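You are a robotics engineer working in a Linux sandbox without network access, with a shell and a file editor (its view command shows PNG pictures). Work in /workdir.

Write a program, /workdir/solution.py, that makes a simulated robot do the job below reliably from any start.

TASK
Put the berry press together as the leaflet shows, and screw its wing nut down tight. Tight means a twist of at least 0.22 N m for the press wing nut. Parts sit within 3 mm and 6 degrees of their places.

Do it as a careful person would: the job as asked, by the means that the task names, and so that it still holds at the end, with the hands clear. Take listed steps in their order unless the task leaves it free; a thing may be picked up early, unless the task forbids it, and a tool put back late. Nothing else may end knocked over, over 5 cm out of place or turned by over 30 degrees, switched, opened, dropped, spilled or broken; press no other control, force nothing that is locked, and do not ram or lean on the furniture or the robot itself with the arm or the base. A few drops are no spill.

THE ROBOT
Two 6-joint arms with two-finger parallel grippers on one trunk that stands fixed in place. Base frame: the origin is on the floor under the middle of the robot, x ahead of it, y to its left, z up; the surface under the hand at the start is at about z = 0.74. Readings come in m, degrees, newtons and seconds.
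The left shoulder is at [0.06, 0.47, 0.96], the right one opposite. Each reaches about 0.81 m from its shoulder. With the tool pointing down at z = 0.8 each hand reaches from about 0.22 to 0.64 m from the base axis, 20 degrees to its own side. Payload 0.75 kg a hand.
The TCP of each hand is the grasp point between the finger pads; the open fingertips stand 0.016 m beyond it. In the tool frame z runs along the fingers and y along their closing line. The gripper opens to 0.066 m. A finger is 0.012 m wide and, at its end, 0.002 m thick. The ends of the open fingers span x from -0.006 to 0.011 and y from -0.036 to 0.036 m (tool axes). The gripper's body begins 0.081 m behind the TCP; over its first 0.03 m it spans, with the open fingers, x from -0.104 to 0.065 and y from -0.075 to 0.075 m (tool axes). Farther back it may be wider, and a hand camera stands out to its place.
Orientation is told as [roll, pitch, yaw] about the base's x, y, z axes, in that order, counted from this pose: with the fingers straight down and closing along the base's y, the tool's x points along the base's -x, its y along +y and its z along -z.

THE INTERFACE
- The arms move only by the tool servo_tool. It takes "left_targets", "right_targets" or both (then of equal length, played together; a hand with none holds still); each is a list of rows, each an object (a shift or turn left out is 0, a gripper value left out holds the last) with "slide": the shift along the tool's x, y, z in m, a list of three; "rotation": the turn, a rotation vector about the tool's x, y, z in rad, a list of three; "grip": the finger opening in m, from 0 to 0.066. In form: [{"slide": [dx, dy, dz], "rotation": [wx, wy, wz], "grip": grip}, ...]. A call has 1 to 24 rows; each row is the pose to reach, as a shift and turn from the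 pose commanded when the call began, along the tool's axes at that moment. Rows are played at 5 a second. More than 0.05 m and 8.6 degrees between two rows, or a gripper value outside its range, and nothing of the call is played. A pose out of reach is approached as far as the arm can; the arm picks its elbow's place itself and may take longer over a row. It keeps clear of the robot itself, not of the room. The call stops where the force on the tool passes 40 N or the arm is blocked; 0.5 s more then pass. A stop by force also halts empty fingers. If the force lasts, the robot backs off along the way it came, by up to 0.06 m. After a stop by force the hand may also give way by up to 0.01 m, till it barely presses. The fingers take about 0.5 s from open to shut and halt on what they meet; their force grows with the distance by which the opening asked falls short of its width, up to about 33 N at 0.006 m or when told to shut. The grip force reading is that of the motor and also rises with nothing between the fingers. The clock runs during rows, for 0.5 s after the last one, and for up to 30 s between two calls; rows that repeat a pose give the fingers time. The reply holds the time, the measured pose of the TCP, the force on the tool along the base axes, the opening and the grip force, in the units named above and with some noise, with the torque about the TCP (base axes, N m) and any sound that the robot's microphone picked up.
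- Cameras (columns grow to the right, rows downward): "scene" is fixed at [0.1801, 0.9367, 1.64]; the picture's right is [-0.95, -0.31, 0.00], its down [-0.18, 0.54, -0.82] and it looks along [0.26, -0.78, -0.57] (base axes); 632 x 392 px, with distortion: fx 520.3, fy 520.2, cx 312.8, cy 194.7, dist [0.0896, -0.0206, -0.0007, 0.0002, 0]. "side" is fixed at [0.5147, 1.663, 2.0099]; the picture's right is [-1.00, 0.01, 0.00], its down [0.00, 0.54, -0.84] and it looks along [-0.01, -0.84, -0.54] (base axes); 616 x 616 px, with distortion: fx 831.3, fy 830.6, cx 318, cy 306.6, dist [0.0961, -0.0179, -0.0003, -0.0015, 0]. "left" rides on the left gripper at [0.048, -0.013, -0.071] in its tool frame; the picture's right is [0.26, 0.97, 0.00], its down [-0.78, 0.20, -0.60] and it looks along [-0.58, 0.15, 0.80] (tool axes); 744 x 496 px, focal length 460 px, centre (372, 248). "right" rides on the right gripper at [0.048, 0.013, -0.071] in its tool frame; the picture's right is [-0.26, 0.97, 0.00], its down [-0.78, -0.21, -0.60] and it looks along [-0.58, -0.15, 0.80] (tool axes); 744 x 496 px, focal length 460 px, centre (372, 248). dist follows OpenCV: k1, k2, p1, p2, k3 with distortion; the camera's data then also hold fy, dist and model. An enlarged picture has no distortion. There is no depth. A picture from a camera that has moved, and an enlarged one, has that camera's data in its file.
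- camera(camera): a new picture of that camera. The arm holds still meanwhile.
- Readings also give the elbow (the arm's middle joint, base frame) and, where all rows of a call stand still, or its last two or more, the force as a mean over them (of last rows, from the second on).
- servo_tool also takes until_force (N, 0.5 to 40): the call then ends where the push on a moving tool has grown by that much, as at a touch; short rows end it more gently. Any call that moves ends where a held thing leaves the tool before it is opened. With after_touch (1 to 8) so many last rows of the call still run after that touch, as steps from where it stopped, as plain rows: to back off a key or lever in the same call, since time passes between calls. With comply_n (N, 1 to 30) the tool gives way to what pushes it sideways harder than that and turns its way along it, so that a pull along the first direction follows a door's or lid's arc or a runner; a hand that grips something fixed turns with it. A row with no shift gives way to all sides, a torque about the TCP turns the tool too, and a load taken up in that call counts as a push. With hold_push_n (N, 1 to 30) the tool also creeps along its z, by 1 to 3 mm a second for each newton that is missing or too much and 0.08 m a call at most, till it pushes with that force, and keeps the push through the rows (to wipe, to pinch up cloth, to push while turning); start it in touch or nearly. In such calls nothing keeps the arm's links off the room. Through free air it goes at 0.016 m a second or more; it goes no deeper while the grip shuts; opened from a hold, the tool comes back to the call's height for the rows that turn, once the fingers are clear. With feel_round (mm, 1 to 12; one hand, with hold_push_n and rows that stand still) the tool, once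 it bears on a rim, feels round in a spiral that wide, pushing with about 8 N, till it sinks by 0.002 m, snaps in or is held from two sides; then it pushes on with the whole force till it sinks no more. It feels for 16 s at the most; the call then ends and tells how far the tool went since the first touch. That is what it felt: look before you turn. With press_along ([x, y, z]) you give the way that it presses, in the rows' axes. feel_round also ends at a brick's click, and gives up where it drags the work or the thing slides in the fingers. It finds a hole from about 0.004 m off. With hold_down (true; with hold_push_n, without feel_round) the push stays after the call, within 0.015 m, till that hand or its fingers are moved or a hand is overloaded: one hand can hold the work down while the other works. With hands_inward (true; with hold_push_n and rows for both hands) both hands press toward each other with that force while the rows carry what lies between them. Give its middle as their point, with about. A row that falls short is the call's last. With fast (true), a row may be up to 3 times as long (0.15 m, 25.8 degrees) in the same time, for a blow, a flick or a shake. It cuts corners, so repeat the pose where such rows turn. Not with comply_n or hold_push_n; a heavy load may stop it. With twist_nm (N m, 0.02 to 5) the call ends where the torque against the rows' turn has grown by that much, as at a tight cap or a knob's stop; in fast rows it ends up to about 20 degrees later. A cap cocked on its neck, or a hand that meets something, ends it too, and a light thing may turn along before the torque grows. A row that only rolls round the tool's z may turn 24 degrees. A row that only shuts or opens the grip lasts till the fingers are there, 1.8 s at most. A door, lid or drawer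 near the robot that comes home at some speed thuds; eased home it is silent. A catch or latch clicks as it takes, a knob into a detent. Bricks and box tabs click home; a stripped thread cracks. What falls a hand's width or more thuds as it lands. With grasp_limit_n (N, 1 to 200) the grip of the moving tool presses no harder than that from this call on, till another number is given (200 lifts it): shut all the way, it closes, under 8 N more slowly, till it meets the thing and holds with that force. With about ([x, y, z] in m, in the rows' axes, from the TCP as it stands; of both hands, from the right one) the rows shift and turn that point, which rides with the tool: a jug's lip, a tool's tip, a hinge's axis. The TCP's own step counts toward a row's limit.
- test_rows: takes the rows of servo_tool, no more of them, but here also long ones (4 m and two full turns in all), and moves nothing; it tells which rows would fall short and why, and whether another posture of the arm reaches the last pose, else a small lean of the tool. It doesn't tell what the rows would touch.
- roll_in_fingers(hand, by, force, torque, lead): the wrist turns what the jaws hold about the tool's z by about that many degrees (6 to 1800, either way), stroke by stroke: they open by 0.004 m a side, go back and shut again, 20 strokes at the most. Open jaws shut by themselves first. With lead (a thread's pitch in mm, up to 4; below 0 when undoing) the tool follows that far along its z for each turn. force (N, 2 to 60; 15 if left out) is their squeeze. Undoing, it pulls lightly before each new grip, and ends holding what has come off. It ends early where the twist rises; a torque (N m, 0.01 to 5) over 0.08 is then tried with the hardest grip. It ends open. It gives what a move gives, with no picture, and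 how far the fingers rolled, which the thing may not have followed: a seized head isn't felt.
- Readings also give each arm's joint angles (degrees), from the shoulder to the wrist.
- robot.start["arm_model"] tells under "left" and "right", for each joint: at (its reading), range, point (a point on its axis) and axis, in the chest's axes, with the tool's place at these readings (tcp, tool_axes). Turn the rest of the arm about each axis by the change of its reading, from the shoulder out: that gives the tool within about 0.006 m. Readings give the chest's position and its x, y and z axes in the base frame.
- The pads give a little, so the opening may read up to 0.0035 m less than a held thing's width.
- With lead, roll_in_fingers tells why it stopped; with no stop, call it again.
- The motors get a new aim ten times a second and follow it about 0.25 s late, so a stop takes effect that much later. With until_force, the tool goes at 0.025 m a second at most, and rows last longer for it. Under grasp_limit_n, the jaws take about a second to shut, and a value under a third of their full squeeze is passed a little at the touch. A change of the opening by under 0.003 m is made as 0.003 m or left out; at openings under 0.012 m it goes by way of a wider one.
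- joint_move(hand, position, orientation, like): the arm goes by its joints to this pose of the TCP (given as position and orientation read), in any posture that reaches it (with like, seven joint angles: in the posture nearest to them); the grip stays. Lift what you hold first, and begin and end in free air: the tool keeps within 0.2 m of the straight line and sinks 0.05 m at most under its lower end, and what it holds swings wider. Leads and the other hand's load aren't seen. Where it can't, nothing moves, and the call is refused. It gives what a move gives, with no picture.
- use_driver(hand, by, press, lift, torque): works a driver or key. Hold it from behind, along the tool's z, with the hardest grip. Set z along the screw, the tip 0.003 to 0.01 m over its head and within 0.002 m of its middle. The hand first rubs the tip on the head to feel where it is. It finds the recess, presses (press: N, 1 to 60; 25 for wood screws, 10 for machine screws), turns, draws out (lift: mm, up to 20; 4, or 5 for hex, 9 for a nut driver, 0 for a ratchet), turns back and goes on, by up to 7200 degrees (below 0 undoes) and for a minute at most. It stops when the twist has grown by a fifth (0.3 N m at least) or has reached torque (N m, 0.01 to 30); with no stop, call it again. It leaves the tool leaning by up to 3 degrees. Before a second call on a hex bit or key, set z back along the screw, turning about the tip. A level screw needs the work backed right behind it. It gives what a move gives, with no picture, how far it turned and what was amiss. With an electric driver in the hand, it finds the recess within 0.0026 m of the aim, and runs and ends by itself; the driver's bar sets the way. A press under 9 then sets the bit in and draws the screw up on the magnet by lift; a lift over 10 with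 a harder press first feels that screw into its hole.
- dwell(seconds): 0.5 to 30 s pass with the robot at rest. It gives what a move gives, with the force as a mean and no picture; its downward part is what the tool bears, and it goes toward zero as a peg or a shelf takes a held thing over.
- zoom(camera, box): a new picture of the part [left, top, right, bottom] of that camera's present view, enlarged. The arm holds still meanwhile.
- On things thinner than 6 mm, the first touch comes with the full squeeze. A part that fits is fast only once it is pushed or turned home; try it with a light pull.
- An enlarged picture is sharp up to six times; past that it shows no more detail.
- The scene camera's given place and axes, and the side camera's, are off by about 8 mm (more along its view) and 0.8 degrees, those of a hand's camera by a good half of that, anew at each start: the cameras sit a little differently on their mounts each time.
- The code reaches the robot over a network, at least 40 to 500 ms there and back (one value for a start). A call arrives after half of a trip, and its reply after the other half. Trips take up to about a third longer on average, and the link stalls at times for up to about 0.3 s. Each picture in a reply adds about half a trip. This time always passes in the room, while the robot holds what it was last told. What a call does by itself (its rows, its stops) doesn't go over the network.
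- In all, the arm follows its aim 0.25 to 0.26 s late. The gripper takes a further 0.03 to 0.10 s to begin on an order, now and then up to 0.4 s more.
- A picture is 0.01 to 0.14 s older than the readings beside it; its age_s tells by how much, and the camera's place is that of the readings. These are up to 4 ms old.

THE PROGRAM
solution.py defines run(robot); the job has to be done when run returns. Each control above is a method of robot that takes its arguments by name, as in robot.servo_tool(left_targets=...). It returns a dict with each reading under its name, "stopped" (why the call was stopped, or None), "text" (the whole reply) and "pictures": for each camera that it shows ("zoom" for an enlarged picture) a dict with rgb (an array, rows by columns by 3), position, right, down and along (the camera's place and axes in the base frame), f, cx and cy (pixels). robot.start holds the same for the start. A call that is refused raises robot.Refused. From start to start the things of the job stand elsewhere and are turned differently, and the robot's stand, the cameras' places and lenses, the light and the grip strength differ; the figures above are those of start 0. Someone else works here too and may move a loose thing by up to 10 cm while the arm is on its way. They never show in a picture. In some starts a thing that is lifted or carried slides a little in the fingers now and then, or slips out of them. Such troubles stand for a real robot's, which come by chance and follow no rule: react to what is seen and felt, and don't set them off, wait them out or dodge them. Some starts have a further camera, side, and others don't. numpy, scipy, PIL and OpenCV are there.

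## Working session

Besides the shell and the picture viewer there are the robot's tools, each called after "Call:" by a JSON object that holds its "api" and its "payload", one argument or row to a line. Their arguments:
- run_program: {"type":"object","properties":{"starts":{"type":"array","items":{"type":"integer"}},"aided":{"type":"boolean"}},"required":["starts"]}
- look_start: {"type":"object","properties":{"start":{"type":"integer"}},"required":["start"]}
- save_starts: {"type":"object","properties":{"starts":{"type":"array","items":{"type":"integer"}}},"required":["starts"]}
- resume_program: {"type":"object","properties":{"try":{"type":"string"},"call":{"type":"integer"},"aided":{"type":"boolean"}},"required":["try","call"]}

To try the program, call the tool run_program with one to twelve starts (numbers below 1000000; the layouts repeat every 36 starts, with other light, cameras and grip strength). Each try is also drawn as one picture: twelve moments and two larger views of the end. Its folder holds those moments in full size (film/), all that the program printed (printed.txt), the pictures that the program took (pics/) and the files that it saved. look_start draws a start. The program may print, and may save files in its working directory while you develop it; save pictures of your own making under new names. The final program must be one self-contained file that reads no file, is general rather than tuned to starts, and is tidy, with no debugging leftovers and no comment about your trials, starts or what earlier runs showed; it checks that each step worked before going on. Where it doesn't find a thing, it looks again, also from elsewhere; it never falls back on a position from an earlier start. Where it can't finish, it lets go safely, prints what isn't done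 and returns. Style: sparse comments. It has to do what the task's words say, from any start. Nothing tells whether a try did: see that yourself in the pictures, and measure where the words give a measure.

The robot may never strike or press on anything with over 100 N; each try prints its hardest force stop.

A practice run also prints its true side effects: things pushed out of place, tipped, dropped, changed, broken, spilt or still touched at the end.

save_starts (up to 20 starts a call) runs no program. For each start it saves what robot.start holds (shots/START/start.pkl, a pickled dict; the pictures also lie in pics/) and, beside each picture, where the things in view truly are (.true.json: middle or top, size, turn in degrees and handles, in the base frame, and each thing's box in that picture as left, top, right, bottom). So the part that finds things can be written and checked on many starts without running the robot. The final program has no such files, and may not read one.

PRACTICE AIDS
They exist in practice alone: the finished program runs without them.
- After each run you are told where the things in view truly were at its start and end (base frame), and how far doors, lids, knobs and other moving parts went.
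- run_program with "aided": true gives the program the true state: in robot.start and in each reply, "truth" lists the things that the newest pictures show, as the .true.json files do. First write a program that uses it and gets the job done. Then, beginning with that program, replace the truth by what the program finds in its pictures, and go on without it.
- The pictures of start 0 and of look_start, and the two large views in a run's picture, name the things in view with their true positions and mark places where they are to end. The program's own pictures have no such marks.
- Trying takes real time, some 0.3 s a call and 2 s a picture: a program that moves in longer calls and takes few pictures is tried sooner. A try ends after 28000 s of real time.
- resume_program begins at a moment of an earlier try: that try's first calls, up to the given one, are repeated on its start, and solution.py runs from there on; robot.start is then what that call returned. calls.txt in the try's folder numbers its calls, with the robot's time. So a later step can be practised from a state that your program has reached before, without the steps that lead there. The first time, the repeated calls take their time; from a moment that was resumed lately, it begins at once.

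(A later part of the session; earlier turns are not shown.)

View /workdir/tmp/m.png

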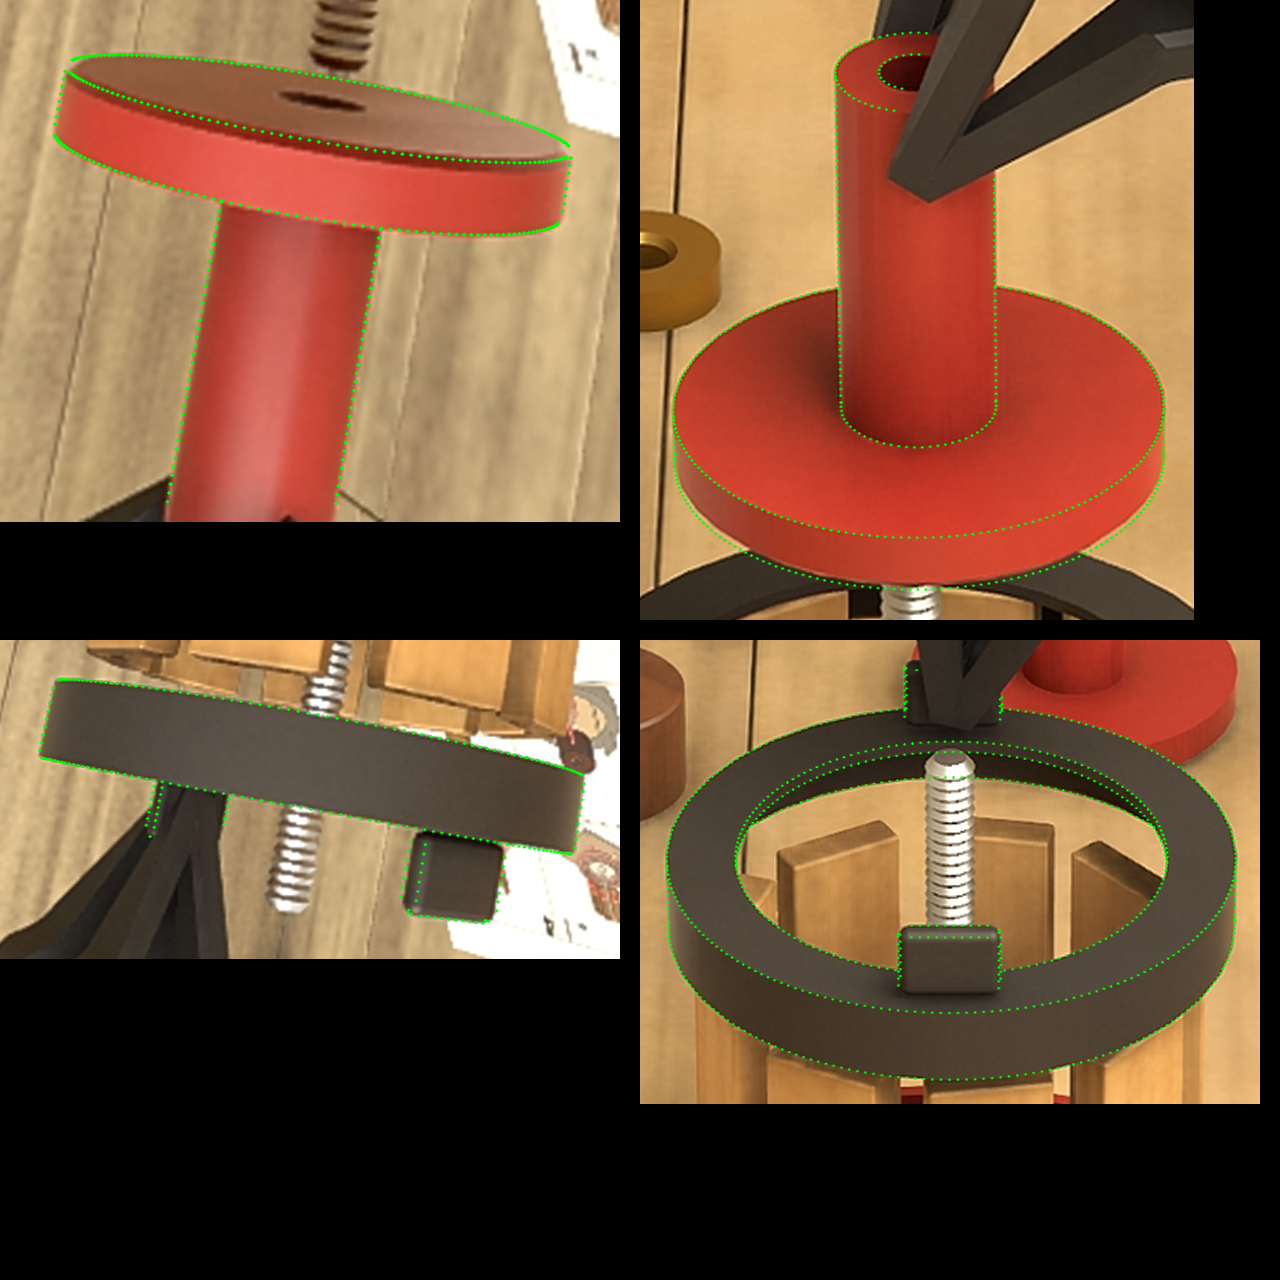

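```bash
cd /workdir && ls src exp && wc -l src/*.py && cat build.py
```

```text
exp:
e1.py
e10.py
e2.py
e3.py
e4.py
e5.py
e6.py
e7.py
e8.py
e9.py
trace.py

src:
a_core.py
b_fit.py
c_shapes.py
d_arm.py
e_hand.py
f_space.py
g_cell.py
h_handling.py
i_job.py
j_nut.py
  319 src/a_core.py
  203 src/b_fit.py
  146 src/c_shapes.py
  218 src/d_arm.py
  194 src/e_hand.py
  105 src/f_space.py
  292 src/g_cell.py
  255 src/h_handling.py
  129 src/i_job.py
  104 src/j_nut.py
 1965 total
import sys,glob
# python3 build.py [extra files...]  -> solution.py
parts=sorted(glob.glob('/workdir/src/[a-y]_*.py'))+(sys.argv[1:] or ['/workdir/src/z_run.py'])
open('/workdir/solution.py','w').write(''.join(open(p).read() for p in parts))
```

```bash
cd /workdir && cat src/a_core.py src/b_fit.py
```

```text
import copy

import cv2
import numpy as np
from scipy.ndimage import uniform_filter1d
from scipy.sparse.csgraph import dijkstra
from scipy.spatial.transform import Rotation

MM = 0.001
DEG = np.pi / 180
EX, EY, EZ = np.eye(3)


# ---------------------------------------------------------------- rigid poses

def unit(v):
    v = np.asarray(v, float)
    return v / (np.linalg.norm(v, axis=-1, keepdims=True) + 1e-12)


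def rot(v):
    return Rotation.from_rotvec(v).as_matrix()


def rotvec(R):
    return Rotation.from_matrix(R).as_rotvec()


def pose(p=(0, 0, 0), R=None):
    T = np.eye(4)
    T[:3, 3] = p
    if R is not None:
        T[:3, :3] = R
    return T


def upright(p, yaw=0.0):
    return pose(p, rot(EZ * yaw))


def inv(T):
    return pose(-T[:3, :3].T @ T[:3, 3], T[:3, :3].T)


def apply(T, P):
    return np.asarray(P, float) @ T[:3, :3].T + T[:3, 3]


def step(d):
    return pose(d[:3], rot(d[3:]))


def gap(A, B):
    """The shift and turn from pose A to pose B, in A's axes."""
    D = inv(A) @ B
    return np.r_[D[:3, 3], rotvec(D[:3, :3])]


def shifted(T, d):
    return pose(T[:3, 3] + d, T[:3, :3])


def yaw_of(T):
    return np.arctan2(T[1, 0] - T[0, 1], T[0, 0] + T[1, 1])


def tilt_of(T):
    return np.arccos(np.clip(T[2, 2], -1, 1))


def wrap(a, period=2 * np.pi):
    return (a + period / 2) % period - period / 2


def heading(a):
    return np.array([np.cos(a), np.sin(a), 0.0])


def spread(mm, deg):
    """A pose covariance from standard deviations in mm and degrees."""
    return np.diag(np.r_[np.ones(3) * mm * MM, np.ones(3) * deg * DEG] ** 2 + 1e-14)


class Frame:
    """A pose relative to a parent frame."""

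    def __init__(self, T, parent=None):
        self.T, self.parent = np.array(T, float), parent

    @property
    def world(self):
        return self.T if self.parent is None else self.parent.world @ self.T

    def within(self, other):
        return self is other or (self.parent is not None and self.parent.within(other))


# ---------------------------------------------------------------- shapes

class Shape:
    """Edge samples to look for, and the solids that hide what lies behind them."""

    def __init__(self, pitch=2 * MM):
        self.pitch = pitch
        self.edges = np.zeros((0, 14))  # point, tangent, two face normals, rounding, weight
        self.hulls = np.zeros((0, 6, 4))
        self.tubes = []
        self.cells = []
        self.low, self.high = np.full(3, np.inf), np.full(3, -np.inf)

    def bound(self, points):
        self.low = np.minimum(self.low, np.min(points, 0))
        self.high = np.maximum(self.high, np.max(points, 0))

    def add(self, P, D, A=(0, 0, 0), B=(0, 0, 0), rounding=0.0, weight=1.0):
        n = len(P)
        cols = [np.broadcast_to(c, (n, 3)) for c in (P, D, A, B)]
        self.edges = np.r_[self.edges, np.c_[(*cols, np.full(n, rounding), np.full(n, weight))]]

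    def line(self, a, b, A=(0, 0, 0), B=(0, 0, 0), rounding=0.0, weight=1.0, n=None):
        a, b = np.asarray(a, float), np.asarray(b, float)
        n = n or max(2, int(np.linalg.norm(b - a) / self.pitch + 0.37))
        t = (np.arange(n) + 0.8) / (n + 0.6)
        self.add(a + t[:, None] * (b - a), unit(b - a), A, B, rounding, weight)

    def circle(self, r, z, at=(0, 0), weight=1.0, n=None):
        n = n or max(16, int(2 * np.pi * r / self.pitch + 0.37))
        a = np.arange(n) * 2 * np.pi / n
        c, s, o = np.cos(a), np.sin(a), np.zeros(n)
        self.add(np.c_[at[0] + r * c, at[1] + r * s, o + z], np.c_[-s, c, o], weight=weight)

    def barrel(self, r, a, b, weight=1.0):
        for side in (r, -r):
            self.line(a, b, rounding=side, weight=weight)

    def tube(self, inner, outer, low, high):
        self.tubes.append((inner, outer, low, high))
        self.bound([(-outer, -outer, low), (outer, outer, high)])

    def wedge(self, corners):
        """A convex solid with eight corners, ordered like those of a 2 x 2 x 2 array."""
        q = np.array(corners, float)
        i, j, k = np.array([(0, 1, 2), (4, 5, 6), (0, 2, 6), (1, 3, 7), (0, 1, 4), (2, 3, 6)]).T
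        normals = unit(np.cross(q[j] - q[i], q[k] - q[i]))
        normals *= np.sign((normals * (q[i] - q.mean(0))).sum(1, keepdims=True))
        self.hulls = np.r_[self.hulls, np.c_[normals, (normals @ q.T).max(1)][None]]
        self.cells.append(q.reshape(2, 2, 2, 3))
        self.bound(q)

    def block(self, T, size, rounding=0.0):
        half = np.asarray(size) / 2 - rounding * 0.5
        self.wedge(apply(T, [half * (x, y, z) for x in (-1, 1) for y in (-1, 1) for z in (-1, 1)]))

    def box(self, T, size, rounding=0.0, bottom=1.0, weight=1.0):
        self.block(T, size, rounding)
        half, R = np.asarray(size) / 2 - rounding, T[:3, :3]
        for k in range(3):
            i, j = (k + 1) % 3, (k + 2) % 3
            for si in (-1, 1):
                for sj in (-1, 1):
                    mid = T[:3, 3] + si * half[i] * R[:, i] + sj * half[j] * R[:, j]
                    low = (i == 2 and si < 0) or (j == 2 and sj < 0)
                    w = weight * (bottom if low else 1.0)
                    if w:
                        self.line(mid - half[k] * R[:, k], mid + half[k] * R[:, k],
                                  si * R[:, i], sj * R[:, j], rounding, w)

    def outline(self, eye):
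        """The edge points, tangents and weights as seen from eye (in the shape's frame)."""
        P, D, A, B = (self.edges[:, i:i + 3] for i in (0, 3, 6, 9))
        r, view = self.edges[:, 12:13], eye - P
        view = view - D * (view * D).sum(1, keepdims=True)
        sine = np.minimum(np.abs(r) / (np.linalg.norm(view, axis=1, keepdims=True) + 1e-9), 0.9)
        side = unit(np.cross(D, view))
        corner = unit(A + B)
        flip = np.where((side * corner).sum(1, keepdims=True) < 0, -1, 1) * np.sign(r)
        graze = side * flip * np.sqrt(1 - sine ** 2) + unit(view) * sine
        crease = ((A * view).sum(1) * (B * view).sum(1) > 0)[:, None]
        return P + np.abs(r) * np.where(crease, corner, graze), D, self.edges[:, 13]

    def hides(self, eye, P, grow=-0.12 * MM):
        """Which sight lines from eye to P (in the shape's frame) pass through the shape."""
        ray = P - eye
        end = 1 - 0.25 * MM / np.linalg.norm(ray, axis=1)
        hit = np.zeros(len(P), bool)
        if len(self.hulls):
            n, d = self.hulls[..., :3].reshape(-1, 3), self.hulls[..., 3].ravel() + grow
            den = (ray @ n.T).astype(np.float32) + np.float32(1e-12)
            t = ((d - n @ eye).astype(np.float32) / den).reshape(len(P), -1, 6)
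            front = (den < 0).reshape(t.shape)
            enter = np.maximum(np.where(front, t, -9).max(2), 0.02)
            hit |= (enter < np.minimum(np.where(front, 9, t).min(2), end[:, None])).any(1)
        a, b = (ray[:, :2] ** 2).sum(1) + 1e-14, ray[:, :2] @ eye[:2]

        def chord(r):
            disc = b * b - a * (eye[:2] @ eye[:2] - r * r)
            root = np.sqrt(np.maximum(disc, 0))
            return (-b - root) / a, (-b + root) / a

        for inner, outer, low, high in self.tubes:
            ta, tb = ((z - eye[2]) / (ray[:, 2] + 1e-12) for z in (low - grow, high + grow))
            t0, t1 = chord(outer + grow)
            t0 = np.maximum(np.maximum(t0, np.minimum(ta, tb)), 0.02)
            t1 = np.minimum(np.minimum(t1, np.maximum(ta, tb)), end)
            u0, u1 = chord(max(inner - grow, 0) if inner else 0)
            hit |= (t0 < t1) & ((t0 < u0) | (t1 > u1))
        return hit

    def distance(self, P):
        """A lower bound on the signed distance of each point from the shape."""
        d = np.full(len(P), np.inf)
        if len(self.hulls):
            planes = self.hulls.reshape(-1, 4).astype(np.float32)
            beyond = planes[:, :3] @ P.T.astype(np.float32) - planes[:, 3:]
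            d = beyond.reshape(-1, 6, len(P)).max(1).min(0)
        for inner, outer, low, high in self.tubes:
            dr = np.maximum(inner - r, r - outer) if inner else r - outer
            dz = np.maximum(low - P[:, 2], P[:, 2] - high)
            outside = np.hypot(np.maximum(dr, 0), np.maximum(dz, 0))
            d = np.minimum(d, outside + np.minimum(np.maximum(dr, dz), 0))
        return d

    def skin(self, spacing):
        """Points spread over the shape's surface."""
        out = []
        for cell in self.cells:
            shares = []
            for axis in range(3):
                length = np.linalg.norm(np.diff(cell, axis=axis), axis=-1).max()
                t = np.linspace(0, 1, int(length / spacing) + 2)
                shares.append(np.c_[1 - t, t])
            grid = np.einsum('ai,bj,ck,ijkx->abcx', *shares, cell)
            face = np.ones(grid.shape[:3], bool)
            face[1:-1, 1:-1, 1:-1] = False
            out.append(grid[face])
        for _, r, low, high in self.tubes:
            a = np.linspace(0, 2 * np.pi, int(2 * np.pi * r / spacing) + 3)[1:]
            for z in np.linspace(low, high, int((high - low) / spacing) + 2):
                out.append(np.c_[r * np.cos(a), r * np.sin(a), np.full(len(a), z)])
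        return np.concatenate(out)


class Body:
    def __init__(self, shape, frame):
        self.shape, self.frame = shape, frame


# ---------------------------------------------------------------- pictures

class View:
    """A picture, its camera's frame, the bodies to fit in it, and others that only hide."""

    def __init__(self, picture, frame=None, bodies=(), screens=()):
        rgb = picture['rgb']
        self.f, self.centre = picture['f'], np.array([picture['cx'], picture['cy']]) - 0.5
        if 'dist' in picture:
            K = np.array([[self.f, 0, self.centre[0]], [0, self.f, self.centre[1]], [0, 0, 1]])
            given = K.copy()
            given[1, 1] = picture.get('fy', self.f)
            rgb = cv2.undistort(rgb, given, np.asarray(picture['dist'], float), None, K)
        self.rgb = rgb
        self.size = np.array(rgb.shape[1::-1])
        self.image = cv2.GaussianBlur(rgb.astype(np.float32), (0, 0), 0.6)
        axes = np.c_[picture['right'], picture['down'], picture['along']]
        self.given = pose(picture['position'], Rotation.from_matrix(axes).as_matrix())
        self.frame = frame or Frame(self.given)
        self.bodies, self.screens = list(bodies), list(screens)

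    def project(self, X):
        C = apply(inv(self.frame.world), X)
        depth = np.maximum(C[..., 2], 1e-3)
        return self.centre + self.f * C[..., :2] / depth[..., None], depth

    def inside(self, uv, margin=4):
        return ((uv > margin) & (uv < self.size - 1 - margin)).all(-1)

    def hidden(self, X, own=None):
        eye, out = self.frame.world[:3, 3], np.zeros(len(X), bool)
        for body in self.bodies + self.screens:
            back, shape = inv(body.frame.world), body.shape
            o, P = apply(back, eye), apply(back, X)
            ends = [(corner - o) / (P - o + 1e-12) for corner in (shape.low - MM, shape.high + MM)]
            near = np.maximum(np.minimum(*ends).max(1), 0) < np.minimum(np.maximum(*ends).min(1), 1)
            todo = np.flatnonzero(near & ~out)
            if len(todo):
                grow = -0.12 * MM if body is own else 0.8 * MM if body in self.screens else 0.0
                out[todo] = shape.hides(o, P[todo], grow)
        return out

    def edges(self, body, keep=None, whole=False):
        """Visible edge samples: their indices, places, pixels, normals, weights and gains."""
        W, cam = body.frame.world, self.frame.world
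        P, D, w = body.shape.outline(apply(inv(W), cam[:3, 3]))
        X, D = apply(W, P), D @ W[:3, :3].T
        uv, depth = self.project(X)
        along = (self.project(X + D * 1e-4)[0] - uv) * (body.shape.pitch / 1e-4)
        length = np.linalg.norm(along, axis=1)
        if keep is None:
            keep = np.flatnonzero((whole | self.inside(uv)) & (depth > 0.02) & (length > 0.5 * (not whole)))
            keep = keep[~self.hidden(X[keep], body)]
        X, uv, depth, along = X[keep], uv[keep], depth[keep], unit(along[keep])
        normal = np.c_[-along[:, 1], along[:, 0]]
        gain = np.c_[normal * self.f, -(normal * (uv - self.centre)).sum(1)] / depth[:, None]
        return keep, X, uv, normal, w[keep] * np.minimum(length[keep] / 4, 1), gain @ cam[:3, :3].T

    def profiles(self, uv, normal, reach):
        """Edge strength across each sample, at whole pixel offsets from -reach to reach."""
        s = np.arange(-reach - 1, reach + 2, dtype=np.float32)
        total = 0
        for t in (-2, -1, 0, 1, 2):
            x = uv[:, :1] + normal[:, :1] * s + normal[:, 1:] * t
            y = uv[:, 1:] + normal[:, 1:] * s - normal[:, :1] * t
            total = total + cv2.remap(self.image, x.astype(np.float32), y.astype(np.float32),
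                                      cv2.INTER_LINEAR, borderMode=cv2.BORDER_REPLICATE)
        level = uniform_filter1d(total, 11, axis=1, mode='nearest')[:, 1:-1] + 5 * 40
        slope = (total[:, 2:] - total[:, :-2]) / (2 * level)
        grey = slope.mean(2)
        return np.sqrt(grey ** 2 + 1.5 * ((slope - grey[..., None]) ** 2).sum(2))


# ---------------------------------------------------------------- fitting shapes to pictures

class Fit:
    """Moves free frames, each with a prior covariance, till the bodies' edges meet the pictures'."""

    def __init__(self, views, free):
        self.views, self.frames = views, list(free)
        self.prior = [f.T.copy() for f in self.frames]
        self.info = np.zeros((6 * len(free),) * 2)
        for i, f in enumerate(self.frames):
            self.info[6 * i:6 * i + 6, 6 * i:6 * i + 6] = np.linalg.inv(free[f])
        self.cov = np.linalg.inv(self.info)
        self.support = {}

    def offset(self):
        return np.concatenate([gap(T, f.T) for T, f in zip(self.prior, self.frames)])

    def move(self, d):
        for i, f in enumerate(self.frames):
            f.T = f.T @ step(d[6 * i:6 * i + 6])

    def sample(self, reach):
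        rows, self.groups, n = [], [], 0
        for view in self.views:
            for body in view.bodies:
                _, X, uv, normal, w, gain = view.edges(body)
                if len(X) < 4:
                    continue
                J = np.zeros((len(X), len(self.info)))
                for i, f in enumerate(self.frames):
                    sign = int(body.frame.within(f)) - int(view.frame.within(f))
                    if sign:
                        R, o = f.world[:3, :3], f.world[:3, 3]
                        J[:, 6 * i:6 * i + 6] = sign * np.c_[gain @ R, np.cross(X - o, gain) @ R]
                rows.append((J, w, view.profiles(uv, normal, reach)))
                self.groups.append((view, body, slice(n, n + len(X))))
                n += len(X)
        return [np.concatenate(c) for c in zip(*rows)] if rows else None

    @staticmethod
    def peaks(E):
        """Where each profile has a crest, to a fraction of a pixel, and how clear it is."""
        left, mid, right = E[:, :-2], E[:, 1:-1], E[:, 2:]
        crest = (mid >= left) & (mid > right)
        where = np.arange(1, E.shape[1] - 1) - E.shape[1] // 2
        where = where + np.clip(0.5 * (left - right) / (left - 2 * mid + right - 1e-9), -0.5, 0.5)
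        floor = max(0.012, 1.6 * np.percentile(E, 30))
        return where, np.where(crest, np.clip((mid - floor) / (mid + 1.5 * floor), 0, 1), 0)

    def search(self, reach, tries=400, rounds=7, seed=0):
        """A randomised search within reach pixels for the pose that explains the most edges."""
        got = self.sample(reach + 1)
        if got is None:
            return
        J, w, E = got
        rng, off = np.random.default_rng(seed), self.offset()
        doubts = self.doubts(J)
        telling = np.minimum(4 * doubts / min(reach, doubts.max()), 1) ** 2
        pick = rng.permutation(np.flatnonzero(rng.random(len(J)) < telling))[:900]
        J, w = J[pick], w[pick] * min(1, 500 / w[pick].sum())
        clear = self.peaks(E[pick])[1].astype(np.float32)
        rows = np.arange(len(J)) * (2 * reach + 3) + reach + 1

        def smoothed(width):
            k = np.arange(-int(3 * width) - 1, int(3 * width) + 2)
            out = np.zeros_like(clear)
            wide = np.pad(clear, ((0, 0), (-k[0], k[-1])))
            for i, g in enumerate(np.exp(-0.5 * (k / width) ** 2)):
                np.maximum(out, wide[:, i:i + clear.shape[1]] * np.float32(g), out=out)
            mean = out.mean(1, keepdims=True)
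            return np.pad((out - mean) * w[:, None], ((0, 0), (1, 1))).ravel()

        def score(D, table):
            at = np.clip(np.rint(D @ J.T), -reach - 1, reach + 1).astype(np.int32) + rows
            return table[at].sum(1) - 1.0 * (((D + off) @ self.info) * (D + off)).sum(1)

        M = J.T @ J / len(J)

        def draw(n, pixels):
            L = np.linalg.cholesky(np.linalg.inv(self.info + M / pixels ** 2))
            return rng.standard_normal((n, len(off))) @ L.T

        width = max(reach / 7, 1.2)
        D = np.r_[np.zeros((1, len(off))), draw(3 * tries, reach / 3), draw(tries, reach / 6)]
        for _ in range(rounds):
            best = D[np.argsort(-score(D, smoothed(width)))[:tries // 12]]
            D = np.r_[best, np.repeat(best, 12, 0) + draw(12 * len(best), 0.55 * width)]
            width = max(0.75 * width, 1.0)
        self.move(D[np.argmax(score(D, smoothed(1.0)))])

    def polish(self, widths=(2.5, 1.6, 1.1, 0.8)):
        got = self.sample(int(2 * widths[0]) + 2)
        if got is None:
            return
        J, w, E = got
        where, clear = self.peaks(E)
        d, off = np.zeros(len(self.info)), self.offset()
        for width in np.repeat(widths, 3):
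            miss = where - (J @ d)[:, None]
            like = clear * np.exp(-0.5 * (miss / width) ** 2)
            total = like.sum(1)
            k = w * total / (total + 0.12)
            for _, _, part in self.groups:
                k[part] /= np.sqrt(1 + k[part].sum() / 150)
            H = (J.T * k) @ J + self.info
            pull = (like * miss).sum(1) / (total + 1e-9)
            d += np.linalg.solve(H, J.T @ (k * pull) - self.info @ (d + off))
        self.move(d)
        self.cov = np.linalg.inv(H)
        met = (clear * (np.abs(where - (J @ d)[:, None]) < 1.0)).max(1) > 0.1
        self.support = {(view, body): (float(w[part] @ met[part] / w[part].sum()), w[part].sum())
                        for view, body, part in self.groups}

    def doubts(self, J):
        """How many pixels the edges may lie from where they are expected."""
        return 3 * np.sqrt((J @ self.cov * J).sum(1))

    def run(self, reach=None, seed=0):
        if reach is None:
            got = self.sample(1)
            reach = min(max([np.percentile(self.doubts(got[0][part]), 80) for *_, part in self.groups], default=0), 90)
        while reach > 5:
            self.search(int(reach), seed=seed)
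            reach /= 3.5
        self.polish()
        self.polish((1.2, 0.8))
        return self

    def share(self, body=None, view=None):
        """The share of the expected edges that was found, and their amount."""
        got = [v for (a, b), v in self.support.items() if body in (None, b) and view in (None, a)]
        amount = sum(n for _, n in got)
        return (sum(s * n for s, n in got) / amount if amount else 0.0), amount

    def covariance(self, frame):
        i = 6 * self.frames.index(frame)
        return self.cov[i:i + 6, i:i + 6]


class Finder:
    """Looks for a shape anywhere on a plane in one view, by the direction of its edges."""

    WAYS = 8

    def __init__(self, view, slack):
        self.view = view
        level = 8 * (cv2.blur(view.image, (11, 11)) + 40)
        gx, gy = (cv2.Sobel(view.image, -1, i, 1 - i) / level for i in (1, 0))
        strength = []
        for a in np.arange(self.WAYS) * np.pi / self.WAYS:
            slope = gx * np.float32(np.cos(a)) + gy * np.float32(np.sin(a))
            grey = slope.mean(2)
            strength.append(np.sqrt(grey ** 2 + 1.5 * ((slope - grey[..., None]) ** 2).sum(2)))
        floor = max(0.012, 1.6 * np.percentile(strength[0], 30))
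        size = 2 * int(slack + 0.5) + 1
        disc = cv2.getStructuringElement(cv2.MORPH_ELLIPSE, (size, size))
        maps = []
        for s, across in zip(strength, np.roll(strength, self.WAYS // 2, 0)):
            clear = np.clip((s - floor) / (s + 1.5 * floor), 0, 1) * (s * s / (s * s + across ** 2 + 1e-9)) ** 3
            near = cv2.GaussianBlur(cv2.dilate(clear.astype(np.float32), disc), (0, 0), 0.5 * slack)
            maps.append(np.pad(near - 0.7 * cv2.blur(near, (7 * size, 7 * size)), 1))
        self.maps = np.array(maps)

    def scores(self, shape, T, shifts, samples=120):
        view = self.view
        bare = copy.copy(view)
        bare.bodies, bare.screens = [Body(shape, Frame(T))], []
        _, X, _, normal, w, _ = bare.edges(bare.bodies[0], whole=True)
        if len(X) < 10:
            return np.zeros(len(shifts))
        pick = np.random.default_rng(0).permutation(len(X))[:samples]
        way = np.rint(np.arctan2(normal[pick, 1], normal[pick, 0]) * self.WAYS / np.pi).astype(int) % self.WAYS
        back = inv(view.frame.world)
        C = apply(back, X[pick]).astype(np.float32) + (shifts @ back[:3, :3].T).astype(np.float32)[:, None]
        scale = view.f / np.maximum(C[..., 2], 1e-3)
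        u, v = (np.clip(C[..., i] * scale + view.centre[i] + 1.5, 0, view.size[i] + 1).astype(int) for i in (0, 1))
        return self.maps[way, v, u] @ w[pick] / w[pick].sum()

    def best(self, shape, rests, middle, radius, spacing, count=4):
        """The likeliest poses in sight: each of rests, shifted on the plane to within radius of middle."""
        tile = np.arange(-10, 10) * spacing
        shifts = np.stack(np.meshgrid(tile, tile, [0.0]), -1).reshape(-1, 3)
        n, found = int(radius / (20 * spacing) + 0.5), []
        for i, j in np.ndindex(2 * n + 1, 2 * n + 1):
            d = np.array([i - n, j - n, 0]) * 20 * spacing
            centres = middle + d + shifts + apply(rests[0], (shape.low + shape.high) / 2)
            uv, depth = self.view.project(centres)
            inside = (np.linalg.norm(d + shifts, axis=1) < radius) & (depth > 0.05) & self.view.inside(uv)
            inside[inside] = ~self.view.hidden(centres[inside])
            if inside.any():
                for rest in rests:
                    T = shifted(rest, middle + d)
                    scores = self.scores(shape, T, shifts[inside])
                    found.append((scores.max(), shifted(T, shifts[inside][scores.argmax()])))
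        chosen = []
        for score, T in sorted(found, key=lambda item: -item[0]):
            if all((np.abs(gap(T, other)) > [4 * spacing] * 3 + [0.3] * 3).any() for _, other in chosen):
                chosen.append((score, T))
            if len(chosen) == count:
                break
        return chosen
```

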